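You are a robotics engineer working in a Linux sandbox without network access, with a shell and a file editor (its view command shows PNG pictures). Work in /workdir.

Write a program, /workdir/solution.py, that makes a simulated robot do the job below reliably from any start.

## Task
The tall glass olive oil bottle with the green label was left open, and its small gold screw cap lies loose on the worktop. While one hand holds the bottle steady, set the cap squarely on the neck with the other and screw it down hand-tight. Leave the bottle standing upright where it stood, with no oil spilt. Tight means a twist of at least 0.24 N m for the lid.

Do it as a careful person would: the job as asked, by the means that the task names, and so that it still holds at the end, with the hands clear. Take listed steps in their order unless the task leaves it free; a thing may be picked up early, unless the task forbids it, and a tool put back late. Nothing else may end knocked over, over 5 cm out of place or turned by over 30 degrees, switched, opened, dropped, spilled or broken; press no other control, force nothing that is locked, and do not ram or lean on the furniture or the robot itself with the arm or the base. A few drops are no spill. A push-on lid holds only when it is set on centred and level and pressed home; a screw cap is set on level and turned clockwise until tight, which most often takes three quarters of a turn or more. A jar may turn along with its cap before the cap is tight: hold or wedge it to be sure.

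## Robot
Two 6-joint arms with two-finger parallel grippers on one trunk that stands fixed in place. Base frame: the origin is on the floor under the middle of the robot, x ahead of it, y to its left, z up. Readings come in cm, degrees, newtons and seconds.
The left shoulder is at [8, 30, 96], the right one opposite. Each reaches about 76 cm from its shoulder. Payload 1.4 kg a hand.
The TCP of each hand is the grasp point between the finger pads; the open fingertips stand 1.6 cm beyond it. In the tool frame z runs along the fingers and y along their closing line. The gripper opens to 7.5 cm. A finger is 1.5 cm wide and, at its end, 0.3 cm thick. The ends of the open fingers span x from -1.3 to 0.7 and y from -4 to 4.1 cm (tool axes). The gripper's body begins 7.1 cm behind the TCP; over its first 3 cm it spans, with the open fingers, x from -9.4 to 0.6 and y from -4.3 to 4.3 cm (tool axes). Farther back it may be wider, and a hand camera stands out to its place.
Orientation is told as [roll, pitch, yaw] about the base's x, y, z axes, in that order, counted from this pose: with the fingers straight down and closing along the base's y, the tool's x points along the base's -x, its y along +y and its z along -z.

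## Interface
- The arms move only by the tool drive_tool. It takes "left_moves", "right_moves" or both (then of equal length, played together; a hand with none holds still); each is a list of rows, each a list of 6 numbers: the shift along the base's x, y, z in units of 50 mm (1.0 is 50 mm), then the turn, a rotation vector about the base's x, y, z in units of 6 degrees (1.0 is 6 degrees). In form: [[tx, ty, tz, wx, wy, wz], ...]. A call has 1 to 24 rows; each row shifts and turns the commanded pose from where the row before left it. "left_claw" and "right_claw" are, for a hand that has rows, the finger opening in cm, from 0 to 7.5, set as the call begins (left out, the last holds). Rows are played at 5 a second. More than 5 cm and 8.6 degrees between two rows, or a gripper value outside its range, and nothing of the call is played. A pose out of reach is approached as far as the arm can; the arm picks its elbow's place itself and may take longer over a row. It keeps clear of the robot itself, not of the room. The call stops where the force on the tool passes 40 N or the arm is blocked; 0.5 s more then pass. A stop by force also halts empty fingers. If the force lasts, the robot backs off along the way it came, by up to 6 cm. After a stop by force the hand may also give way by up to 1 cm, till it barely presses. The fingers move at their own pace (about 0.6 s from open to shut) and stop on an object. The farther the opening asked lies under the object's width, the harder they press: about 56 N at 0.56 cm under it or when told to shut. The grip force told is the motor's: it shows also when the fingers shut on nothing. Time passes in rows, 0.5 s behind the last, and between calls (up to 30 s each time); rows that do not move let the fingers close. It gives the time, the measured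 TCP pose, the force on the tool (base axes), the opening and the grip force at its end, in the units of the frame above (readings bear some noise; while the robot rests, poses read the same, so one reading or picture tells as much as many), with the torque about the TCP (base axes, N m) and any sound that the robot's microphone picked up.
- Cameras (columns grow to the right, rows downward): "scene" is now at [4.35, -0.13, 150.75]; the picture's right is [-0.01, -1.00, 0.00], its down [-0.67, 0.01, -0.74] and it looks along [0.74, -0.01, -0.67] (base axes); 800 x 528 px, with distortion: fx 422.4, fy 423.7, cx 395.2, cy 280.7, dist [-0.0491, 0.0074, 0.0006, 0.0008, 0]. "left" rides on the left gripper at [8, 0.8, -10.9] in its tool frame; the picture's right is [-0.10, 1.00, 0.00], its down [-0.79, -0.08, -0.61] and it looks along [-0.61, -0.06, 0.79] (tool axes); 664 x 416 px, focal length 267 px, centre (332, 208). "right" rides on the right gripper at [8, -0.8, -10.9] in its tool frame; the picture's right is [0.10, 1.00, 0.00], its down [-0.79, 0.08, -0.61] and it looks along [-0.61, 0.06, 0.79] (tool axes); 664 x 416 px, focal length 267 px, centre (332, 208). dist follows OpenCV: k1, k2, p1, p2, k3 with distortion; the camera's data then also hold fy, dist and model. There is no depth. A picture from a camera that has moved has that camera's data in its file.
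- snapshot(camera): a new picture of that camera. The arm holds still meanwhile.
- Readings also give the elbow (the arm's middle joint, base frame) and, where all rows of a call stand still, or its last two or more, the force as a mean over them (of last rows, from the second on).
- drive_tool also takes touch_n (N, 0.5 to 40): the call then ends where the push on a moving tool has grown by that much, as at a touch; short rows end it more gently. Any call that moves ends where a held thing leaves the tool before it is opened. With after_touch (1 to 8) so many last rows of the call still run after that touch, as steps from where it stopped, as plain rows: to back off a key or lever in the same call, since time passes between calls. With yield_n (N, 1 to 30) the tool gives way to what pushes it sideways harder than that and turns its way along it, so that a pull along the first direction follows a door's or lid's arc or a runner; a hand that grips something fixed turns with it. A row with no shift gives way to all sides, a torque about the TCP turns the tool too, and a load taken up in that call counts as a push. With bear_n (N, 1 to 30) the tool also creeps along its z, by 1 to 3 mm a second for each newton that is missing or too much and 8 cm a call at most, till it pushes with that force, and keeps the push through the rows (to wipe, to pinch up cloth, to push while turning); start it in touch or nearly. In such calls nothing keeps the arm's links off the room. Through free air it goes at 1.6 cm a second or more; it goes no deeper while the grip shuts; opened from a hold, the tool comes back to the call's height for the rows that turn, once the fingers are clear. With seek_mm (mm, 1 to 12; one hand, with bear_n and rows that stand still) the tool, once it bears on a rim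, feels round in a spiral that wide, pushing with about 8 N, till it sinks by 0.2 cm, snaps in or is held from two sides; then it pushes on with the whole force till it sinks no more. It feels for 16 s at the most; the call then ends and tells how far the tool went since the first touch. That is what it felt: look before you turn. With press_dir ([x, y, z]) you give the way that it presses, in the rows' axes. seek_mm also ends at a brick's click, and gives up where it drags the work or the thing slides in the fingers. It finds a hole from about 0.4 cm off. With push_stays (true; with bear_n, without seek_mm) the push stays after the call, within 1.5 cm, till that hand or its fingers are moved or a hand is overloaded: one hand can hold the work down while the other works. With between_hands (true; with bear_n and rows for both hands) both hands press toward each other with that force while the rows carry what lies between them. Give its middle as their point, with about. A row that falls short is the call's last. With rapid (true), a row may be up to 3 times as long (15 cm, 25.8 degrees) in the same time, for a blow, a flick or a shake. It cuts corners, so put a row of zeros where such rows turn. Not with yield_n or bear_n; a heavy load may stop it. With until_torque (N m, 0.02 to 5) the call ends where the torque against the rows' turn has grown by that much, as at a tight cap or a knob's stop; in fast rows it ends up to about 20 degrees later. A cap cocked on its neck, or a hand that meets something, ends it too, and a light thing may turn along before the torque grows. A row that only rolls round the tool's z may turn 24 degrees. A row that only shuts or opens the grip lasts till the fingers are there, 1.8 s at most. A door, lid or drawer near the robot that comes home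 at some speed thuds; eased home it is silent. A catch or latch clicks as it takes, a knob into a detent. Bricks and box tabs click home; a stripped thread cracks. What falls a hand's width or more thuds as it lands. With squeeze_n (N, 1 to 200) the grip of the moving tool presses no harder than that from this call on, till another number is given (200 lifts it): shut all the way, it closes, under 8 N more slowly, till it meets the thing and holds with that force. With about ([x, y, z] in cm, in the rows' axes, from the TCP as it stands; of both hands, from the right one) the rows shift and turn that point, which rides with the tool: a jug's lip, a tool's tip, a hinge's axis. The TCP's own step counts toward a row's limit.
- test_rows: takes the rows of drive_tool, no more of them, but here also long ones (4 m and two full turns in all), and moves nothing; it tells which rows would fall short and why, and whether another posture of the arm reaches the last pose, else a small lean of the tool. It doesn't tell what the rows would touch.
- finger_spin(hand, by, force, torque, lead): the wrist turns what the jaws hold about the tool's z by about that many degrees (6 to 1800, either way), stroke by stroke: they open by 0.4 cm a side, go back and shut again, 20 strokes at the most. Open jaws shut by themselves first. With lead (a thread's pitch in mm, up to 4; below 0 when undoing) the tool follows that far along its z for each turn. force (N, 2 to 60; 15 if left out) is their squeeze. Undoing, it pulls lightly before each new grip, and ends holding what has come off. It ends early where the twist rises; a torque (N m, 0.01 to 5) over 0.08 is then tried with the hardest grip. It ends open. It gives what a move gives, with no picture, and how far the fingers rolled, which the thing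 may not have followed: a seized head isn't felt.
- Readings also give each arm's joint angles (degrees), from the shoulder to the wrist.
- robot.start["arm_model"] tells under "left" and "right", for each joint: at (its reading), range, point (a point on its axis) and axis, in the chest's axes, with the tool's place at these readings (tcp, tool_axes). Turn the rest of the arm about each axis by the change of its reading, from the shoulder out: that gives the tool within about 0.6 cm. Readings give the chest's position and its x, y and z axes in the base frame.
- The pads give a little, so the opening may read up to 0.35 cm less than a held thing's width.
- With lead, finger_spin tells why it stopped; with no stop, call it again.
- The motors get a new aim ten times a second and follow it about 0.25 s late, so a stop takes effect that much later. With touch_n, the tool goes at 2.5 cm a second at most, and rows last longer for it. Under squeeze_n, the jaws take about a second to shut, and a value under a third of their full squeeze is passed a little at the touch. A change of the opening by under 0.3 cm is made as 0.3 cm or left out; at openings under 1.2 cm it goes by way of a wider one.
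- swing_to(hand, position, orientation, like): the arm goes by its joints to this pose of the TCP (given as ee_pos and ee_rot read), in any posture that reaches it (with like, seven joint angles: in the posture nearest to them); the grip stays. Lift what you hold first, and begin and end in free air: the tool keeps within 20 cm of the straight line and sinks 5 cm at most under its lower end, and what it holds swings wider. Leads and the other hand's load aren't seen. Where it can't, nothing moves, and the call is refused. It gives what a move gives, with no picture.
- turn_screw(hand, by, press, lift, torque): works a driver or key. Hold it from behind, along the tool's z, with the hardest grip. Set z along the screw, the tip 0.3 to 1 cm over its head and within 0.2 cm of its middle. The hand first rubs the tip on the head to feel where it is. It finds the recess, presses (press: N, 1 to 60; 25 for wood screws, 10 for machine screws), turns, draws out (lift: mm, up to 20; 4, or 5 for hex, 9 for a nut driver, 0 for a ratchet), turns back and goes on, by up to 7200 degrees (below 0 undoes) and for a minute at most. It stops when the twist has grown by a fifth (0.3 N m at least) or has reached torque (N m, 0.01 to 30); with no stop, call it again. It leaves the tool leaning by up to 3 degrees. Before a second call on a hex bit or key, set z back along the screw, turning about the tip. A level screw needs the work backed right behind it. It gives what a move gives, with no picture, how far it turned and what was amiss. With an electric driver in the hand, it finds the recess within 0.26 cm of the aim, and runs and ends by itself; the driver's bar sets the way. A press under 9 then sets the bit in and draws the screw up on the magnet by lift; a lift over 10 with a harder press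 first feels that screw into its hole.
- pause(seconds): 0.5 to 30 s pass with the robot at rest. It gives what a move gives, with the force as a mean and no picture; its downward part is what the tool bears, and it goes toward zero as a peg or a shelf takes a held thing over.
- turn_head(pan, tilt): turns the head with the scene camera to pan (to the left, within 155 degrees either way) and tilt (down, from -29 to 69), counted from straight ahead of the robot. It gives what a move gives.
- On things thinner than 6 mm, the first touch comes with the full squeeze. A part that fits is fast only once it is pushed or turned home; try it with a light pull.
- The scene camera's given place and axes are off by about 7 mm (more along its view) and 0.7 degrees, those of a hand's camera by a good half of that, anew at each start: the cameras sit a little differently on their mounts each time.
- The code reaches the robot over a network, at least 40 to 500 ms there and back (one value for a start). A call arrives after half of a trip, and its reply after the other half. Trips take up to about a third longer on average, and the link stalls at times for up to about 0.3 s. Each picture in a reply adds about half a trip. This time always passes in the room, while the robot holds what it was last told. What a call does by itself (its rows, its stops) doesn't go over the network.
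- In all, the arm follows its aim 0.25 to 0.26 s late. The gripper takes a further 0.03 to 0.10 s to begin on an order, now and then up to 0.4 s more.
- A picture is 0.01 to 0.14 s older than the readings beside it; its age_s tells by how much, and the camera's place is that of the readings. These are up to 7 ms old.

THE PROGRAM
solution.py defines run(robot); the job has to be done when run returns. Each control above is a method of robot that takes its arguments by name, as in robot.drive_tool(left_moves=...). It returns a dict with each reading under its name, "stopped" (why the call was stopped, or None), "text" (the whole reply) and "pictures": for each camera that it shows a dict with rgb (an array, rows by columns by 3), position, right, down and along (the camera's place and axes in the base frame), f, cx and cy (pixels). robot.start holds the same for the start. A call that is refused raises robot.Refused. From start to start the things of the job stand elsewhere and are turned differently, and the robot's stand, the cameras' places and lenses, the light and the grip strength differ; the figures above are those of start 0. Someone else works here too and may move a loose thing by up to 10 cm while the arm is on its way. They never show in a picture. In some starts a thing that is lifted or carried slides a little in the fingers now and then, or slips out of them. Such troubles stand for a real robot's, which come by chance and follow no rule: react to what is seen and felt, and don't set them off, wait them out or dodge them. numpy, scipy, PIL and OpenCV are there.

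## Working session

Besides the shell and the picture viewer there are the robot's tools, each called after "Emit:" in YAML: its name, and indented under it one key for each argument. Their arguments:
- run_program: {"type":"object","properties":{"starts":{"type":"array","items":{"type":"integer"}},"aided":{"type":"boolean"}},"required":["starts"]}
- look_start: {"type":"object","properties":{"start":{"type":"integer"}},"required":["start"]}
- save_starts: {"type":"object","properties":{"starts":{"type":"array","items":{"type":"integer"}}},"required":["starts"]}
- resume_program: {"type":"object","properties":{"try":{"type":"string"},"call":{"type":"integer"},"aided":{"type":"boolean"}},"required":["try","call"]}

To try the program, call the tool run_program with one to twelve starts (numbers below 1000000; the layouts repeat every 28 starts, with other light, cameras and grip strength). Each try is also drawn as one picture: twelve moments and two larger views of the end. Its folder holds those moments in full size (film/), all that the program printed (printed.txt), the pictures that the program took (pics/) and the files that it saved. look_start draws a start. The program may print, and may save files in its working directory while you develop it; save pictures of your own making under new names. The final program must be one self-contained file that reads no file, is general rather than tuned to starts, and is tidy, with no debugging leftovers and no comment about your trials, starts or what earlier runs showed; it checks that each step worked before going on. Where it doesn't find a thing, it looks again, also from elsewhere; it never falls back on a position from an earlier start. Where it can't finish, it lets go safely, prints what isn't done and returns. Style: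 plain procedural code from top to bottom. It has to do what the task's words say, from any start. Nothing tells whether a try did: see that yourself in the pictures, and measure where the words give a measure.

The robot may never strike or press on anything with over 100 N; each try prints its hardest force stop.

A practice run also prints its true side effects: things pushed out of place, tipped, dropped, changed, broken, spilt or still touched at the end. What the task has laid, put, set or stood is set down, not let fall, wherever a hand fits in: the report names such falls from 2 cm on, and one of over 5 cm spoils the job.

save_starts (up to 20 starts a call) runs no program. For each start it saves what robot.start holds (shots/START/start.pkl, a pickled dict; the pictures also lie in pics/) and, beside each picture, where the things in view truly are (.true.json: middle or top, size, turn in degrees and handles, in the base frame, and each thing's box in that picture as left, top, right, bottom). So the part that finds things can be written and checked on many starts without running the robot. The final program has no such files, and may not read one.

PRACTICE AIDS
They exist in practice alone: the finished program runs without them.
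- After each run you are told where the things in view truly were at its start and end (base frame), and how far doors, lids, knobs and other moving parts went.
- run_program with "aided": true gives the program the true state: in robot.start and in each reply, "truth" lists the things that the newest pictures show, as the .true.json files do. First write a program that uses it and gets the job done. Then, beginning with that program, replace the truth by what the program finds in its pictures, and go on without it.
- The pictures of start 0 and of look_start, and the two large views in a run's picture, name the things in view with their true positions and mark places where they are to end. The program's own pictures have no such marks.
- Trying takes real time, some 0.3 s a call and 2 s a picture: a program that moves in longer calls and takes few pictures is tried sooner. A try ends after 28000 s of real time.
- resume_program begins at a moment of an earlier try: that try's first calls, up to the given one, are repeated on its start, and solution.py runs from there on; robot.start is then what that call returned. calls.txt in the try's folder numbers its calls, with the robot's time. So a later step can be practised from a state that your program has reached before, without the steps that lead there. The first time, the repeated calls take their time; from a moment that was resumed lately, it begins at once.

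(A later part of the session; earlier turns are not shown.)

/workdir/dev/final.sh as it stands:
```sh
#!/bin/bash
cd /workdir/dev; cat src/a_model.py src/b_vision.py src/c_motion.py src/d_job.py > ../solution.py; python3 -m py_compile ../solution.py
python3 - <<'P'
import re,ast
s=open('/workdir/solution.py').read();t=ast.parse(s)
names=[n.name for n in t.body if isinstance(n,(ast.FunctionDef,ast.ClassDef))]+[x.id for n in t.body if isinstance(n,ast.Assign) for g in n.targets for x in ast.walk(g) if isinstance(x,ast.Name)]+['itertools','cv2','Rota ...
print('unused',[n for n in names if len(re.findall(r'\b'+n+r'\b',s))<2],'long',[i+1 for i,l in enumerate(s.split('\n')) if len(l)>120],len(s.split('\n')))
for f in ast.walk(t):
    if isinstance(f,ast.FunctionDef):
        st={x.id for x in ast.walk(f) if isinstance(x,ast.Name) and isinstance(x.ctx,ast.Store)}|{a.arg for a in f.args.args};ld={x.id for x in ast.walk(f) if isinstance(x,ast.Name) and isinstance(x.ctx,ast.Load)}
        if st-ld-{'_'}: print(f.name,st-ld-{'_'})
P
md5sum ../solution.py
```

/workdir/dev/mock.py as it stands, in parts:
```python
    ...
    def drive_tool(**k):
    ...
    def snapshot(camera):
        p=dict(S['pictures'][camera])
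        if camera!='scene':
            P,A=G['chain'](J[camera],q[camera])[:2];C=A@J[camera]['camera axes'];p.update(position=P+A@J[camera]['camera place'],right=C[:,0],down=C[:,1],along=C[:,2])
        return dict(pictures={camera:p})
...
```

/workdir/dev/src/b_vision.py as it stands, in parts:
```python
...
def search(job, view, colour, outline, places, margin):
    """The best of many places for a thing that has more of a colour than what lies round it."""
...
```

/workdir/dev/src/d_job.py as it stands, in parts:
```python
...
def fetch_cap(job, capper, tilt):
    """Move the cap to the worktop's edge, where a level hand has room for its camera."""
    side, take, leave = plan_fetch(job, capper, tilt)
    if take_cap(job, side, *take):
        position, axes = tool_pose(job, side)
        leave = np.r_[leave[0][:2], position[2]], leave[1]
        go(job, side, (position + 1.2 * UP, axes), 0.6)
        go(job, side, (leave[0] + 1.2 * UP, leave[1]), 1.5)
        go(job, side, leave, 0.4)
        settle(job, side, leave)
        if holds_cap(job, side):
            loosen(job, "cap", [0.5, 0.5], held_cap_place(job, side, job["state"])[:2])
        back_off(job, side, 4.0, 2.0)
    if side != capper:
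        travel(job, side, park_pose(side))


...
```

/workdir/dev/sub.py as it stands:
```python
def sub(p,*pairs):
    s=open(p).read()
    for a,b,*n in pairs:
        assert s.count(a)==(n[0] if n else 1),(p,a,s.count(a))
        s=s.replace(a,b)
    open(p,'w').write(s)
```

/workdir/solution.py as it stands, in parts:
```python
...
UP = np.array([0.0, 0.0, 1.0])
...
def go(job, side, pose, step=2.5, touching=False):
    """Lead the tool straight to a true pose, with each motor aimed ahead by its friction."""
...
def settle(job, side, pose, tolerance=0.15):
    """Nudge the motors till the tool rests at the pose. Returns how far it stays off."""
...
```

```bash
cd /workdir/dev; cat > sd.py <<'E'
import glob,re,sys,numpy as np
def P(l): return np.array(re.search(r' p \[([^]]*)\]',l)[1].split(),float)
def lid(L,i):
    for l in L[i::-1]:
        m=re.search(r'lid\[([^]]*)\] y\S+ t(\d+)',l)
        if m: return float(m[1].split(',')[2]),int(m[2])
for d in sorted(sum([glob.glob(f'../runs/{p}*/log.txt') for p in sys.argv[1:]],[])):
    L=open(d).read().split('\n')
    i=[k for k,l in enumerate(L) if 'take_cap True' in l]
    if not i: continue
    i=i[0];D=[k for k in range(i,len(L)) if L[k].startswith('#') and ' p [' in L[k]]
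    z0=P(L[i-1])[2];n=[j for j,k in enumerate(D) if "claw': 7.5" in L[k]][0]
    pre=[k for k in range(i) if L[k].startswith('#')];m=0
    while 'look' not in L[pre[-1-m]]: m+=1
    print(d.split('/')[2].replace('start',''),'take nudges',m-3,'dz',[round(float(P(L[k])[2]-z0),2) for k in D[:3]],'lid',[lid(L,k) for k in D[:3]],'nudges',n-3,'end',lid(L,D[n-1]))
E
python3 sd.py 017 018 021
```

```text
017_102 take nudges 6 dz [0.86, 0.76, -0.03] lid [(92.9, 0), (92.7, 0), (92.0, 1)] nudges 0 end (92.0, 1)
017_112 take nudges 1 dz [0.95, 0.59, 0.03] lid [(92.9, 0), (92.5, 1), (92.0, 0)] nudges 0 end (92.0, 0)
017_113 take nudges 3 dz [0.88, 0.95, -0.03] lid [(92.9, 1), (92.9, 0), (92.0, 0)] nudges 0 end (92.0, 0)
017_115 take nudges 6 dz [1.3, 0.68, -0.02] lid [(93.8, 0), (93.0, 1), (92.3, 1)] nudges 0 end (92.3, 1)
017_116 take nudges 5 dz [0.91, 0.86, 0.03] lid [(92.8, 1), (92.8, 1), (92.0, 0)] nudges 0 end (92.0, 0)
017_117 take nudges 0 dz [1.24, 0.69, -0.01] lid [(93.3, 0), (92.6, 0), (92.0, 0)] nudges 0 end (92.0, 0)
017_118 take nudges 5 dz [0.97, 0.86, -0.01] lid [(92.9, 1), (92.8, 0), (92.0, 0)] nudges 1 end (92.0, 1)
017_119 take nudges 3 dz [1.05, 0.84, 0.01] lid [(93.0, 0), (92.8, 0), (92.0, 1)] nudges 0 end (92.0, 1)
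017_120 take nudges 2 dz [0.82, 0.69, 0.05] lid [(92.8, 0), (92.7, 0), (92.0, 0)] nudges 0 end (92.0, 0)
017_121 take nudges 0 dz [0.95, 0.96, -0.03] lid [(92.9, 1), (92.9, 1), (92.0, 1)] nudges 0 end (92.0, 1)
017_122 take nudges 1 dz [0.32, 0.83, -0.06] lid [(92.3, 1), (92.9, 2), (92.0, 1)] nudges 0 end (92.0, 1)
017_123 take nudges 0 dz [1.21, 0.74, -0.03] lid [(93.2, 0), (92.7, 1), (92.0, 1)] nudges 0 end (92.0, 1)
018_11 take nudges 0 dz [0.99, 0.91, -0.06] lid [(93.0, 0), (92.9, 1), (92.0, 1)] nudges 0 end (92.0, 1)
018_12 take nudges 6 dz [1.09, 0.7, -0.01] lid [(93.1, 0), (92.6, 1), (92.0, 0)] nudges 0 end (92.0, 0)
018_13 take nudges 3 dz [0.68, 0.69, -0.06] lid [(92.7, 1), (92.6, 1), (92.0, 0)] nudges 0 end (92.0, 0)
018_14 take nudges 0 dz [1.12, 0.88, -0.02] lid [(93.1, 0), (92.8, 1), (92.0, 1)] nudges 0 end (92.0, 1)
018_15 take nudges 6 dz [1.05, 0.7, 0.0] lid [(93.2, 0), (92.7, 1), (92.0, 1)] nudges 0 end (92.0, 1)
018_17 take nudges 2 dz [1.16, 1.21, 1.22] lid [(93.1, 0), (92.0, 0), (92.0, 0)] nudges 8 end (92.0, 0)
018_23 take nudges 3 dz [0.96, 0.71, 0.05] lid [(93.0, 0), (92.7, 0), (92.0, 1)] nudges 0 end (92.0, 1)
018_4 take nudges 1 dz [1.16, 0.66, 0.05] lid [(93.1, 0), (92.6, 1), (92.1, 1)] nudges 1 end (92.1, 1)
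018_6 take nudges 0 dz [0.81, 0.79, 0.01] lid [(92.7, 1), (92.7, 1), (92.0, 0)] nudges 0 end (92.0, 0)
018_7 take nudges 1 dz [0.88, 0.87, 0.06] lid [(92.8, 0), (92.8, 1), (92.1, 0)] nudges 0 end (92.1, 0)
018_8 take nudges 4 dz [1.15, 0.59, 0.29] lid [(93.2, 0), (92.6, 0), (92.4, 1)] nudges 1 end (92.0, 1)
018_9 take nudges 0 dz [0.88, 0.98, -0.03] lid [(92.8, 0), (92.9, 1), (92.0, 1)] nudges 0 end (92.0, 1)
021_209 take nudges 2 dz [0.99, 0.77, 0.23] lid [(93.0, 0), (92.7, 5), (92.2, 6)] nudges 6 end (92.2, 8)
```

```bash
cd /workdir/dev; cat > sd2.py <<'E'
import glob,re,sys,numpy as np
def V(l,k): return np.array(re.search(' '+k+r' \[([^]]*)\]',l)[1].split(),float)
N=0;W=[]
for d in sorted(sum([glob.glob(f'../runs/{p}*/log.txt') for p in sys.argv[1:]],[])):
    L=open(d).read().split('\n')
    for i,l in enumerate(L):
        if 'settled' in l:
            N+=1;n=0
            while i-1-n>=0 and re.match(r'#\d+ t\S+ . n9 ',L[i-1-n]): n+=1
            if n==0: continue
            lags=np.array([V(L[i-1-k],'lag') for k in range(n)]);F=np.array([np.linalg.norm(V(L[i-1-k],'F')) for k in range(n)])
            pitch=np.abs(lags[:,1:4].sum(1))
            W.append((round(pitch.max(),1),round(pitch[0],1),n,round(F.max()),float(l.split()[1]),round(V(L[i-1],'p')[2]),d.split('/')[2].replace('start','')))
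print(N,len(W),np.bincount([w[2] for w in W]))
for w in sorted(W,reverse=True)[:14]: print(*w)
E
python3 sd2.py 015 016 017 018 019 021; grep -E "^#(1[4-9]|2[0-2]) |settled" ../runs/018_start12/log.txt | sed -E "s/(left|right) joints allow a turn about the tool's z of: \[[^]]*\]//; s/ +/ /g; s/\[ /[/g; s/oli\[[^]]*\] y[-0-9]+ t[0-9]+//; s/T \[.*//" | cut -c1-230 | head -10
```

```text
566 265 [ 0 91 58 54 17 15 24  6]
7.4 7.4 7 7 1.23 94 018_17
3.1 3.1 6 4 0.26 93 019_4
3.0 2.9 6 2 0.29 93 016_105
2.1 0.5 3 4 0.11 93 018_23
1.8 1.8 2 5 0.15 93 016_101
1.8 1.8 2 3 0.09 122 017_117
1.8 1.6 7 7 0.24 93 021_209
1.7 1.7 5 8 0.14 93 017_116
1.6 1.6 1 2 0.14 93 018_4
1.5 1.5 2 3 0.09 94 016_107
1.5 1.1 5 7 0.07 122 019_4
1.5 0.6 2 9 0.07 93 016_105
1.5 0.5 2 13 0.1 93 016_109
1.5 0.1 6 8 0.21 93 018_15
#14 t39.9 l n6 p [35.93 28.06 105.13] a [-9.8 59.8 -0. ] lag [-0.08 -0.44 0.39 -0.11 -0.12 -0.33] F [2. -1. 2.] 
#15 t41.9 r n6 p [35.9 -28.11 104.9 ] a [10.3 60.4 0.2] lag [0.08 0.59 -0.6 0.19 -0.08 -0. ] F [-4. 0. -2.] 
#16 t45.1 l n12 p [42.02 17.17 105.86] a [-19.4 32.2 0. ] lag [0.13 0.42 0.32 -0.51 0.05 0.11] F [1. 0. 3.] 
#17 look left True  lid[65.0, -4.0, 92.0] y-90 t0
#18 t49.3 l n12 p [35.97 28.01 104.84] a [-10.3 60.3 -0.5] lag [-0.08 0.5 -0.68 0.42 -0.06 -0.33] F [-2. -0. -3.] 
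#19 t53.6 r n17 p [46.1 -1.64 105.93] a [35.3 32.3 0.1] lag [0.23 0.6 -0.54 -0.76 -0.22 -0.29] F [-4. -2. -2.] 
#20 look right True  lid[65.0, -4.0, 92.0] y-90 t0
#21 t59.0 r n17 p [35.94 -28.1 105.32] a [10.2 59.4 0.1] lag [0.11 -0.2 -0.46 0.41 -0.01 0.02] F [-2. 1. -2.] 
#22 t61.0 r n6 p [36.12 -28.08 104.73] a [10.4 60.7 0.5] lag [0.48 -0.04 0.46 -0.12 0.57 0.44] F [0. -0. 1.] 
 settled 0.21 [-0.11 -0.04 -0.17] [-0.26 0.42 0.02]
```

```bash
cd /workdir/dev; cat > sd3.py <<'E'
import re,sys
for r,m in(('019_start4','0.26'),('016_start105','0.29')):
    L=open(f'../runs/{r}/log.txt').read().split('\n');i=[k for k,l in enumerate(L) if f'settled {m} ' in l][0];print(r)
    for l in L[i-8:i+3]:
        l=re.sub(r"(left|right) joints allow a turn about the tool's z of: \[[^]]*\]|oli\[[^]]*\] y\S+ t\d+|T \[[^]]*\]",'',l);print(re.sub(r'\[ ','[',re.sub(' +',' ',l))[:190])
E
python3 sd3.py
```

```text
019_start4
#169 t426.6 l n17 p [59.32 16.33 93.61] a [-14.5 40.5 0.1] lag [0.14 -1.13 0.53 -0.49 -0.18 0.02] F [5. -2. 0.] w 3.16 lid[59.0, 16.0, 92.5] y-51 t180
#170 t428.8 l n8 p [59.5 16.36 93.02] a [-14.1 39.3 0. ] lag [-0.14 0.89 0.29 0.29 0.02 0.09] F [-0. 0. 3.] w 3.16 lid[59.2, 16.0, 92.0] y-51 t179
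#171 t431.2 l n9 p [59.54 16.34 93.01] a [-14.2 39.2 0.1] lag [-0.13 0.88 0.17 1.2 -0.24 -0.25] F [0. -0. 3.] w 3.16 lid[59.3, 16.0, 92.0] y-51 t179
#172 t433.7 l n9 p [59.56 16.33 93. ] a [-14.2 39.3 0.1] lag [-0.25 0.78 0.37 1.58 -0.32 -0.25] F [-4. 0. 2.] w 3.16 
#173 t436.1 l n9 p [59.55 16.33 93. ] a [-14.2 39.3 0.1] lag [-0.28 0.79 0.36 1.84 -0.46 -0.24] F [1. -1. 2.] w 3.16 
#174 t438.5 l n9 p [59.55 16.33 93. ] a [-14.2 39.3 0.1] lag [-0.33 0.79 0.36 1.84 -0.59 -0.24] F [2. -1. 2.] w 3.16 
#175 t440.9 l n9 p [59.53 16.26 92.99] a [-14.8 39.4 -0.1] lag [-0.28 0.73 0.5 1.64 -0.26 -0.11] F [-2. -0. 2.] w 3.16 
#176 t443.3 l n9 p [59.56 16.31 93. ] a [-14.5 39.3 -0.4] lag [-0.23 0.73 0.5 1.87 0.42 -0.01] F [-1. -1. 2.] w 3.16 
 settled 0.26 [0.19 -0.08 0.16] [-0.44 -0.59 0.02]
#177 t444.8 l n3 p [59.14 16.58 92.28] a [-14.2 40.7 -0.2] lag [-0.14 0.53 -0.02 1.17 0.19 0.01] F [0. 0. 2.] w 7.48 {'left_claw': 7.5} lid[59.3, 16.0, 92.0] y-51 t180
#178 t447.2 l n9 p [56.07 17.4 96.28] a [-14. 41.2 -0.1] lag [-0.18 -0.91 -0.25 1.11 -0.1 -0.17] F [-0. -1. -2.] w 7.48 
016_start105
#20 t51.9 r n13 p [59.4 1.86 93.62] a [30.7 35.5 -0. ] lag [-0.25 -1.1 0.58 -0.49 -0.41 -0.3 ] F [4. 2. -0.] w 3.17 lid[59.3, 1.8, 92.4] y-70 t1
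#21 t54.0 r n7 p [59.59 2.01 93.14] a [31. 34.4 -0. ] lag [-0.21 0.33 0.79 -0.06 -0.2 -0.15] F [2. 2. 2.] w 3.17 lid[59.5, 2.0, 92.0] y-70 t0
#22 t56.5 r n9 p [59.61 1.95 93.11] a [30.9 34.2 0.1] lag [-0.15 0.45 0.39 1.7 0.51 0.17] F [0. 1. 0.] w 3.17 
#23 t59.0 r n9 p [59.54 1.97 93.12] a [30.9 34.4 -0.1] lag [0.14 0.46 0.54 1.65 0.57 -0.05] F [-1. -1. -0.] w 3.17 lid[59.5, 1.9, 92.0] y-70 t1
#24 t61.5 r n9 p [59.56 1.95 93.11] a [30.8 34.4 -0.1] lag [0.14 0.45 0.55 1.96 0.67 0.21] F [1. 0. 1.] w 3.17 lid[59.5, 1.9, 92.0] y-70 t0
#25 t64.0 r n9 p [59.55 1.95 93.11] a [30.8 34.4 -0.1] lag [0.15 0.45 0.54 1.94 0.76 0.21] F [2. -0. 1.] w 3.17 
#26 t66.5 r n9 p [59.55 1.94 93.11] a [30.8 34.4 -0.1] lag [0.15 0.47 0.52 1.94 0.84 0.21] F [2. -0. 1.] w 3.17 
#27 t69.0 r n9 p [59.55 1.95 93.11] a [30.8 34.4 -0.1] lag [0.15 0.46 0.52 1.94 0.92 0.21] F [1. -0. 2.] w 3.17 
 settled 0.29 [0.12 0.07 0.25] [0.27 -0.55 -0.03]
#28 t70.6 r n3 p [59.14 1.63 92.62] a [30.5 36. -0.2] lag [0.15 0.48 0.5 0.27 0.73 0.17] F [-2. -1. -0.] w 7.49 {'right_claw': 7.5} 
#29 t73.1 r n9 p [56.26 -0.01 96.72] a [30.6 36.6 -0.2] lag [0.16 -0.96 0.78 0.02 0.31 0.27] F [6. 2. 1.] w 7.49 
```

```bash
cd /workdir/dev; python3 - <<'E'
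from sub import sub
sub('src/d_job.py',
('''        go(job, side, (position + 1.2 * UP, axes), 0.6)
        go(job, side, (leave[0] + 1.2 * UP, leave[1]), 1.5)
        go(job, side, leave, 0.4)
        settle(job, side, leave)
''','''        go(job, side, (position + 1.7 * UP, axes), 0.6)
        go(job, side, (leave[0] + 1.7 * UP, leave[1]), 1.5)
        go(job, side, leave, 0.4, touching=True)
'''))
E
./build.sh; python3 mock.py 0 | cut -c1-100; ./final.sh; cp ../solution.py final_v2.py
```

```text
The cap was turned by 229 degrees, up to a twist of 0.50 N m.
0 221 plan_fetch ('left',) ('right', ((2.101763662970974), 30, 0.3)) ["plan_hold ('right',) (array([
unused ['run'] long [] 1345
label_outline {'eye'}
fingers_outline {'eye'}
beb70f6f437e05bd208e685567df577d  ../solution.py
```

Emit:
run_program:
  starts: [212,213,214,215,216,217,218,219,220,221,222,223]

```text
start 212: the program ran to its end; ended at 261 s after 104 calls; force stops 0; side effects: none; picture: runs/025_start212/film.png
truly, at the start (base frame, cm): olive oil bottle middle [67.0, 0.0, 105.4], turned -90.0 degrees; oven temperature dial middle [60.2, 53.0, 81.8], turned to 0.0 degrees (shut 0.0, open 260.0); lid middle [70.0, -14.0, 92.0], turned -90.0 degrees
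truly, at the end (base frame, cm): olive oil bottle middle [67.2, -0.1, 105.4], turned -90.0 degrees; oven temperature dial middle [60.2, 53.0, 81.8], turned to 0.0 degrees (shut 0.0, open 260.0); lid middle [67.2, -0.1, 119.2], turned 17.0 degrees
truly, parts that move: oven temperature dial turns from 0 (shut) to 260 (open) degrees: 0 at the start, 0 to 0 on the way, 0 at the end; top tool unit drawer slides from 0 (shut) to 475 (open) mm: 0 at the start, 0 to 0 on the way, 0 at the end; kitchen scale tare button slides from 0 (shut) to 2 (open) mm: -0 at the start, -0 to -0 on the way, -0 at the end; second tool unit drawer slides from 0 (shut) to 475 (open) mm: 0 at the start, 0 to 0 on the way, 0 at the end; spray button slides from 0 (shut) to 3 (open) mm: -0 at the start, -0 to -0 on the way, -0 at the end
The cap was turned by 278 degrees, up to a twist of 0.43 N m.

start 213: the program ran to its end; ended at 229 s after 93 calls; force stops 0; side effects: none; picture: runs/025_start213/film.png
truly, at the start (base frame, cm): olive oil bottle middle [62.0, 0.0, 105.4], turned -90.0 degrees; oven temperature dial middle [55.2, 53.0, 81.8], turned to 0.0 degrees (shut 0.0, open 260.0); lid middle [65.0, -14.0, 92.0], turned -90.0 degrees; crockery cupboard door middle [59.4, -37.2, 51.4], turned to 0.0 degrees (shut 0.0, open 108.0); top tool unit drawer middle [79.2, 14.9, 78.6], slid to 0.0 (shut 0.0, open 47.5)
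truly, at the end (base frame, cm): olive oil bottle middle [62.2, -0.1, 105.4], turned -90.0 degrees; oven temperature dial middle [55.2, 53.0, 81.8], turned to 0.0 degrees (shut 0.0, open 260.0); lid middle [62.2, -0.1, 119.1], turned 20.0 degrees
truly, parts that move: oven temperature dial turns from 0 (shut) to 260 (open) degrees: 0 at the start, 0 to 0 on the way, 0 at the end; crockery cupboard door turns from 0 (shut) to 108 (open) degrees: 0 at the start, 0 to 0 on the way, 0 at the end; top tool unit drawer slides from 0 (shut) to 475 (open) mm: 0 at the start, 0 to 0 on the way, 0 at the end; kitchen scale tare button slides from 0 (shut) to 2 (open) mm: -0 at the start, -0 to -0 on the way, -0 at the end; second tool unit drawer slides from 0 (shut) to 475 (open) mm: 0 at the start, 0 to 0 on the way, 0 at the end; spray button slides from 0 (shut) to 3 (open) mm: -0 at the start, -0 to -0 on the way, -0 at the end
The cap was turned by 278 degrees, up to a twist of 0.45 N m.

start 214: the program ran to its end; ended at 327 s after 111 calls; force stops 0; side effects: none; picture: runs/025_start214/film.png
truly, at the start (base frame, cm): olive oil bottle middle [67.0, 0.0, 105.4], turned -90.0 degrees; oven temperature dial middle [60.2, 53.0, 81.8], turned to 0.0 degrees (shut 0.0, open 260.0); lid middle [70.0, -14.0, 92.0], turned -90.0 degrees
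truly, at the end (base frame, cm): olive oil bottle middle [67.2, -0.1, 105.4], turned -90.0 degrees; oven temperature dial middle [60.2, 53.0, 81.8], turned to 0.0 degrees (shut 0.0, open 260.0); lid middle [67.2, -0.1, 119.1], turned 19.0 degrees
truly, parts that move: oven temperature dial turns from 0 (shut) to 260 (open) degrees: 0 at the start, 0 to 0 on the way, 0 at the end; top tool unit drawer slides from 0 (shut) to 475 (open) mm: 0 at the start, 0 to 0 on the way, 0 at the end; kitchen scale tare button slides from 0 (shut) to 2 (open) mm: -0 at the start, -0 to -0 on the way, -0 at the end; second tool unit drawer slides from 0 (shut) to 475 (open) mm: 0 at the start, 0 to 0 on the way, 0 at the end; spray button slides from 0 (shut) to 3 (open) mm: -0 at the start, -0 to -0 on the way, -0 at the end
The cap was turned by 269 degrees, up to a twist of 0.43 N m.

start 215: the program ran to its end; ended at 253 s after 101 calls; force stops 0; side effects: none; picture: runs/025_start215/film.png
truly, at the start (base frame, cm): olive oil bottle middle [62.0, 0.0, 105.4], turned -90.0 degrees; oven temperature dial middle [55.2, 53.0, 81.8], turned to 0.0 degrees (shut 0.0, open 260.0); lid middle [65.0, -14.0, 92.0], turned -90.0 degrees; crockery cupboard door middle [59.4, -37.2, 51.4], turned to 0.0 degrees (shut 0.0, open 108.0); top tool unit drawer middle [79.2, 14.9, 78.6], slid to 0.0 (shut 0.0, open 47.5)
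truly, at the end (base frame, cm): olive oil bottle middle [62.0, 0.0, 105.4], turned -90.0 degrees; lid middle [62.0, 0.0, 119.1], turned 21.0 degrees
truly, parts that move: oven temperature dial turns from 0 (shut) to 260 (open) degrees: 0 at the start, 0 to 0 on the way, 0 at the end; crockery cupboard door turns from 0 (shut) to 108 (open) degrees: 0 at the start, 0 to 0 on the way, 0 at the end; top tool unit drawer slides from 0 (shut) to 475 (open) mm: 0 at the start, 0 to 0 on the way, 0 at the end; kitchen scale tare button slides from 0 (shut) to 2 (open) mm: -0 at the start, -0 to -0 on the way, -0 at the end; second tool unit drawer slides from 0 (shut) to 475 (open) mm: 0 at the start, 0 to 0 on the way, 0 at the end; spray button slides from 0 (shut) to 3 (open) mm: -0 at the start, -0 to -0 on the way, -0 at the end
The cap was turned by 278 degrees, up to a twist of 0.44 N m.

start 216: the program ran to its end; ended at 258 s after 96 calls; force stops 0; side effects: none; picture: runs/025_start216/film.png
truly, at the start (base frame, cm): olive oil bottle middle [67.0, 5.0, 105.4], turned -90.0 degrees; oven temperature dial middle [60.2, 58.0, 81.8], turned to 0.0 degrees (shut 0.0, open 260.0); lid middle [70.0, -9.0, 92.0], turned -90.0 degrees; crockery cupboard door middle [64.4, -32.2, 51.4], turned to 0.0 degrees (shut 0.0, open 108.0)
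truly, at the end (base frame, cm): olive oil bottle middle [67.1, 4.9, 105.4], turned -90.0 degrees; lid middle [67.1, 4.9, 119.1], turned 22.0 degrees; oven temperature dial middle [60.2, 58.0, 81.8], turned to 0.0 degrees (shut 0.0, open 260.0)
truly, parts that move: oven temperature dial turns from 0 (shut) to 260 (open) degrees: 0 at the start, 0 to 0 on the way, 0 at the end; crockery cupboard door turns from 0 (shut) to 108 (open) degrees: 0 at the start, 0 to 0 on the way, 0 at the end; top tool unit drawer slides from 0 (shut) to 475 (open) mm: 0 at the start, 0 to 0 on the way, 0 at the end; kitchen scale tare button slides from 0 (shut) to 2 (open) mm: -0 at the start, -0 to -0 on the way, -0 at the end; second tool unit drawer slides from 0 (shut) to 475 (open) mm: 0 at the start, 0 to 0 on the way, 0 at the end; spray button slides from 0 (shut) to 3 (open) mm: -0 at the start, -0 to -0 on the way, -0 at the end
The cap was turned by 278 degrees, up to a twist of 0.60 N m.

start 217: the program ran to its end; ended at 271 s after 99 calls; force stops 0; side effects: none; picture: runs/025_start217/film.png
truly, at the start (base frame, cm): olive oil bottle middle [62.0, 15.0, 105.4], turned -90.0 degrees; lid middle [65.0, 1.0, 92.0], turned -90.0 degrees; top tool unit drawer middle [79.2, 29.9, 78.6], slid to 0.0 (shut 0.0, open 47.5); crockery cupboard door middle [59.4, -22.2, 51.4], turned to 0.0 degrees (shut 0.0, open 108.0)
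truly, at the end (base frame, cm): olive oil bottle middle [61.9, 14.9, 105.4], turned -91.0 degrees; lid middle [61.9, 14.9, 119.2], turned 30.0 degrees
truly, parts that move: top tool unit drawer slides from 0 (shut) to 475 (open) mm: 0 at the start, 0 to 0 on the way, 0 at the end; crockery cupboard door turns from 0 (shut) to 108 (open) degrees: 0 at the start, 0 to 0 on the way, 0 at the end; kitchen scale tare button slides from 0 (shut) to 2 (open) mm: -0 at the start, -0 to -0 on the way, -0 at the end; second tool unit drawer slides from 0 (shut) to 475 (open) mm: 0 at the start, 0 to 0 on the way, 0 at the end; spray button slides from 0 (shut) to 3 (open) mm: -0 at the start, -0 to -0 on the way, -0 at the end
The cap was turned by 278 degrees, up to a twist of 0.43 N m.

start 218: the program ran to its end; ended at 235 s after 94 calls; force stops 0; side effects: none; picture: runs/025_start218/film.png
truly, at the start (base frame, cm): olive oil bottle middle [62.0, 0.0, 105.4], turned -90.0 degrees; oven temperature dial middle [55.2, 53.0, 81.8], turned to 0.0 degrees (shut 0.0, open 260.0); lid middle [65.0, -14.0, 92.0], turned -90.0 degrees; crockery cupboard door middle [59.4, -37.2, 51.4], turned to 0.0 degrees (shut 0.0, open 108.0); top tool unit drawer middle [79.2, 14.9, 78.6], slid to 0.0 (shut 0.0, open 47.5)
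truly, at the end (base frame, cm): olive oil bottle middle [62.1, 0.0, 105.4], turned -90.0 degrees; oven temperature dial middle [55.2, 53.0, 81.8], turned to 0.0 degrees (shut 0.0, open 260.0); lid middle [62.1, 0.0, 119.2], turned 22.0 degrees
truly, parts that move: oven temperature dial turns from 0 (shut) to 260 (open) degrees: 0 at the start, 0 to 0 on the way, 0 at the end; crockery cupboard door turns from 0 (shut) to 108 (open) degrees: 0 at the start, 0 to 0 on the way, 0 at the end; top tool unit drawer slides from 0 (shut) to 475 (open) mm: 0 at the start, 0 to 0 on the way, 0 at the end; kitchen scale tare button slides from 0 (shut) to 2 (open) mm: -0 at the start, -0 to -0 on the way, -0 at the end; second tool unit drawer slides from 0 (shut) to 475 (open) mm: 0 at the start, 0 to 0 on the way, 0 at the end; spray button slides from 0 (shut) to 3 (open) mm: -0 at the start, -0 to -0 on the way, -0 at the end
The cap was turned by 269 degrees, up to a twist of 0.36 N m.

start 219: the program ran to its end; ended at 289 s after 110 calls; force stops 0; side effects: none; picture: runs/025_start219/film.png
truly, at the start (base frame, cm): olive oil bottle middle [62.0, 5.0, 105.4], turned -90.0 degrees; oven temperature dial middle [55.2, 58.0, 81.8], turned to 0.0 degrees (shut 0.0, open 260.0); lid middle [65.0, -9.0, 92.0], turned -90.0 degrees; crockery cupboard door middle [59.4, -32.2, 51.4], turned to 0.0 degrees (shut 0.0, open 108.0); top tool unit drawer middle [79.2, 19.9, 78.6], slid to 0.0 (shut 0.0, open 47.5)
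truly, at the end (base frame, cm): olive oil bottle middle [61.9, 5.0, 105.4], turned -90.0 degrees; lid middle [61.9, 5.0, 119.2], turned -1.0 degrees
truly, parts that move: oven temperature dial turns from 0 (shut) to 260 (open) degrees: 0 at the start, 0 to 0 on the way, 0 at the end; crockery cupboard door turns from 0 (shut) to 108 (open) degrees: 0 at the start, 0 to 0 on the way, 0 at the end; top tool unit drawer slides from 0 (shut) to 475 (open) mm: 0 at the start, 0 to 0 on the way, 0 at the end; kitchen scale tare button slides from 0 (shut) to 2 (open) mm: -0 at the start, -0 to -0 on the way, -0 at the end; second tool unit drawer slides from 0 (shut) to 475 (open) mm: 0 at the start, 0 to 0 on the way, 0 at the end; spray button slides from 0 (shut) to 3 (open) mm: -0 at the start, -0 to -0 on the way, -0 at the end
The cap was turned by 284 degrees, up to a twist of 0.37 N m.

start 220: the program ran to its end; ended at 263 s after 94 calls; force stops 0; side effects: none; picture: runs/025_start220/film.png
truly, at the start (base frame, cm): olive oil bottle middle [57.0, 0.0, 105.4], turned -90.0 degrees; oven temperature dial middle [50.2, 53.0, 81.8], turned to 0.0 degrees (shut 0.0, open 260.0); lid middle [60.0, -14.0, 92.0], turned -90.0 degrees; top tool unit drawer middle [74.2, 14.9, 78.6], slid to 0.0 (shut 0.0, open 47.5); crockery cupboard door middle [54.4, -37.2, 51.4], turned to 0.0 degrees (shut 0.0, open 108.0)
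truly, at the end (base frame, cm): olive oil bottle middle [57.2, -0.1, 105.4], turned -90.0 degrees; oven temperature dial middle [50.2, 53.0, 81.8], turned to 0.0 degrees (shut 0.0, open 260.0); lid middle [57.2, -0.2, 119.1], turned 13.0 degrees
truly, parts that move: oven temperature dial turns from 0 (shut) to 260 (open) degrees: 0 at the start, 0 to 0 on the way, 0 at the end; top tool unit drawer slides from 0 (shut) to 475 (open) mm: 0 at the start, 0 to 0 on the way, 0 at the end; crockery cupboard door turns from 0 (shut) to 108 (open) degrees: 0 at the start, 0 to 0 on the way, 0 at the end; kitchen scale tare button slides from 0 (shut) to 2 (open) mm: -0 at the start, -0 to -0 on the way, -0 at the end; second tool unit drawer slides from 0 (shut) to 475 (open) mm: 0 at the start, 0 to 0 on the way, 0 at the end; spray button slides from 0 (shut) to 3 (open) mm: -0 at the start, -0 to -0 on the way, -0 at the end
The cap was turned by 278 degrees, up to a twist of 0.44 N m.

start 221: the program ran to its end; ended at 277 s after 104 calls; force stops 0; side effects: none; picture: runs/025_start221/film.png
truly, at the start (base frame, cm): olive oil bottle middle [62.0, 15.0, 105.4], turned -90.0 degrees; lid middle [65.0, 1.0, 92.0], turned -90.0 degrees; top tool unit drawer middle [79.2, 29.9, 78.6], slid to 0.0 (shut 0.0, open 47.5); crockery cupboard door middle [59.4, -22.2, 51.4], turned to 0.0 degrees (shut 0.0, open 108.0)
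truly, at the end (base frame, cm): olive oil bottle middle [62.0, 14.9, 105.4], turned -91.0 degrees; lid middle [62.0, 14.9, 119.1], turned 6.0 degrees
truly, parts that move: top tool unit drawer slides from 0 (shut) to 475 (open) mm: 0 at the start, 0 to 0 on the way, 0 at the end; crockery cupboard door turns from 0 (shut) to 108 (open) degrees: 0 at the start, 0 to 0 on the way, 0 at the end; kitchen scale tare button slides from 0 (shut) to 2 (open) mm: -0 at the start, -0 to -0 on the way, -0 at the end; second tool unit drawer slides from 0 (shut) to 475 (open) mm: 0 at the start, 0 to 0 on the way, 0 at the end; spray button slides from 0 (shut) to 3 (open) mm: -0 at the start, -0 to -0 on the way, -0 at the end
The cap was turned by 278 degrees, up to a twist of 0.47 N m.

start 222: the program ran to its end; ended at 287 s after 96 calls; force stops 0; side effects: none; picture: runs/025_start222/film.png
truly, at the start (base frame, cm): olive oil bottle middle [62.0, 10.0, 105.4], turned -90.0 degrees; lid middle [65.0, -4.0, 92.0], turned -90.0 degrees; oven temperature dial middle [55.2, 63.0, 81.8], turned to 0.0 degrees (shut 0.0, open 260.0); top tool unit drawer middle [79.2, 24.9, 78.6], slid to 0.0 (shut 0.0, open 47.5); crockery cupboard door middle [59.4, -27.2, 51.4], turned to 0.0 degrees (shut 0.0, open 108.0)
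truly, at the end (base frame, cm): olive oil bottle middle [62.1, 10.0, 105.4], turned -90.0 degrees; lid middle [62.1, 10.0, 119.2], turned 17.0 degrees
truly, parts that move: oven temperature dial turns from 0 (shut) to 260 (open) degrees: 0 at the start, 0 to 0 on the way, 0 at the end; top tool unit drawer slides from 0 (shut) to 475 (open) mm: 0 at the start, 0 to 0 on the way, 0 at the end; crockery cupboard door turns from 0 (shut) to 108 (open) degrees: 0 at the start, 0 to 0 on the way, 0 at the end; kitchen scale tare button slides from 0 (shut) to 2 (open) mm: -0 at the start, -0 to -0 on the way, -0 at the end; second tool unit drawer slides from 0 (shut) to 475 (open) mm: 0 at the start, 0 to 0 on the way, 0 at the end; spray button slides from 0 (shut) to 3 (open) mm: -0 at the start, -0 to -0 on the way, -0 at the end
The cap was turned by 269 degrees, up to a twist of 0.47 N m.

start 223: the program ran to its end; ended at 259 s after 102 calls; force stops 0; side effects: none; picture: runs/025_start223/film.png
truly, at the start (base frame, cm): olive oil bottle middle [57.0, 10.0, 105.4], turned -90.0 degrees; lid middle [60.0, -4.0, 92.0], turned -90.0 degrees; top tool unit drawer middle [74.2, 24.9, 78.6], slid to 0.0 (shut 0.0, open 47.5); crockery cupboard door middle [54.4, -27.2, 51.4], turned to 0.0 degrees (shut 0.0, open 108.0); second tool unit drawer middle [74.2, 24.9, 64.1], slid to 0.0 (shut 0.0, open 47.5)
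truly, at the end (base frame, cm): olive oil bottle middle [56.9, 10.0, 105.4], turned -91.0 degrees; lid middle [56.9, 10.0, 119.1], turned 4.0 degrees; oven temperature dial middle [50.2, 63.0, 81.8], turned to 0.0 degrees (shut 0.0, open 260.0)
truly, parts that move: top tool unit drawer slides from 0 (shut) to 475 (open) mm: 0 at the start, 0 to 0 on the way, 0 at the end; crockery cupboard door turns from 0 (shut) to 108 (open) degrees: 0 at the start, 0 to 0 on the way, 0 at the end; second tool unit drawer slides from 0 (shut) to 475 (open) mm: 0 at the start, 0 to 0 on the way, 0 at the end; oven temperature dial turns from 0 (shut) to 260 (open) degrees: 0 at the start, 0 to 0 on the way, 0 at the end; kitchen scale tare button slides from 0 (shut) to 2 (open) mm: -0 at the start, -0 to -0 on the way, -0 at the end; spray button slides from 0 (shut) to 3 (open) mm: -0 at the start, -0 to -0 on the way, -0 at the end
The cap was turned by 278 degrees, up to a twist of 0.53 N m.
```

```bash
cd /workdir; tail -16 runs/025_start218/calls.txt | tr '\n' ';'; cat > solution.py <<'E'
def lid(r):
    t=r.get('truth');t=t.get('things',t) if isinstance(t,dict) else t
    return [(x['name'][:3],x['yaw'],x['centre'][2]) for x in t or [] if x['name'] in('lid','olive oil bottle')]
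def run(robot):
    s=robot.start;side='right' if s['right_grip_width']<4 else 'left'
    print(side,s[side+'_grip_width'],s[side+'_wrist_torque'],s[side+'_ee_rot'])
    for i in range(16):
        r=robot.drive_tool(**{side+'_moves':[[0,0,0,0,0,0.15]]*2+[[0]*6]*2})
        print(i,r[side+'_wrist_torque'][2],[round(x) for x in r[side+'_ft_force']],lid(robot.snapshot(camera=side)) if i%2==1 else '')
E
```

```text
79 194.9 s drive_tool;80 197.9 s drive_tool;81 200.9 s drive_tool;82 202.3 s drive_tool;83 206.9 s drive_tool;84 209.3 s drive_tool;85 212.3 s drive_tool;86 214.9 s drive_tool;87 215.0 s snapshot;88 216.6 s drive_tool;89 219.8 s drive_tool;90 224.3 s drive_tool;91 225.6 s drive_tool;92 228.7 s drive_tool;93 234.1 s drive_tool;94 234.9 s drive_tool;
```

Emit:
resume_program:
  try: "025_start218"
  call: 87
  aided: true

```text
start 218: the program ran to its end; ended at 238 s after 24 calls; force stops 0; side effects: oil is still touched; oil/cap is still touched; picture: runs/026_start218/film.png
truly, at the start (base frame, cm): olive oil bottle middle [62.0, 0.0, 105.4], turned -90.0 degrees; oven temperature dial middle [55.2, 53.0, 81.8], turned to 0.0 degrees (shut 0.0, open 260.0); lid middle [65.0, -14.0, 92.0], turned -90.0 degrees; crockery cupboard door middle [59.4, -37.2, 51.4], turned to 0.0 degrees (shut 0.0, open 108.0); top tool unit drawer middle [79.2, 14.9, 78.6], slid to 0.0 (shut 0.0, open 47.5)
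truly, at the end (base frame, cm): olive oil bottle middle [62.3, -0.1, 105.4], turned -90.0 degrees; lid middle [62.6, -0.1, 119.2], turned 45.0 degrees; top tool unit drawer middle [79.2, 14.9, 78.6], slid to 0.0 (shut 0.0, open 47.5); cooking spray can middle [91.5, 22.5, 100.1], turned -90.0 degrees; second tool unit drawer middle [79.2, 14.9, 64.1], slid to 0.0 (shut 0.0, open 47.5); spray button middle [91.5, 22.5, 110.3], slid to -0.0 (shut 0.0, open 0.3); measuring jug middle [97.0, -18.0, 98.2], turned -70.0 degrees; silicone spatula middle [103.3, 10.0, 91.8], turned -10.0 degrees; tongs middle [106.7, -0.6, 92.5], turned -2.0 degrees
truly, parts that move: oven temperature dial turns from 0 (shut) to 260 (open) degrees: 0 at the start, 0 to 0 on the way, 0 at the end; crockery cupboard door turns from 0 (shut) to 108 (open) degrees: 0 at the start, 0 to 0 on the way, 0 at the end; top tool unit drawer slides from 0 (shut) to 475 (open) mm: 0 at the start, 0 to 0 on the way, 0 at the end; second tool unit drawer slides from 0 (shut) to 475 (open) mm: 0 at the start, 0 to 0 on the way, 0 at the end; spray button slides from 0 (shut) to 3 (open) mm: -0 at the start, -0 to -0 on the way, -0 at the end
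right 3.15 [-0.1, -0.17, 0.41] [177.1, -85.9, -145.3]
0 0.08 [0, -1, -2] 
1 -0.28 [4, 3, 2] [('oli', -90.0, 105.4), ('lid', 22.0, 119.2)]
2 -0.38 [1, 2, 0] 
3 -0.48 [-4, -1, -4] [('oli', -90.0, 105.4), ('lid', 25.0, 119.2)]
4 -0.5 [-5, -2, -5] 
5 -0.5 [-6, -1, -5] [('oli', -90.0, 105.4), ('lid', 28.0, 119.2)]
6 -0.48 [-7, -2, -5] 
7 -0.4 [-7, -2, -4] [('oli', -90.0, 105.4), ('lid', 31.0, 119.2)]
8 -0.36 [-7, -3, -5] 
9 -0.36 [-7, -2, -4] [('oli', -90.0, 105.4), ('lid', 35.0, 119.2)]
10 -0.36 [-6, -1, -4] 
11 -0.36 [-4, 0, -3] [('oli', -90.0, 105.4), ('lid', 38.0, 119.2)]
12 -0.31 [-7, -3, -5] 
13 -0.31 [-6, -2, -4] [('oli', -90.0, 105.4), ('lid', 42.0, 119.2)]
14 -0.26 [-7, -2, -6] 
15 -0.23 [-7, -2, -6] [('oli', -90.0, 105.4), ('lid', 45.0, 119.2)]
```

```bash
cd /workdir; cp dev/final_v2.py solution.py; md5sum solution.py
```

```text
beb70f6f437e05bd208e685567df577d  solution.py
```

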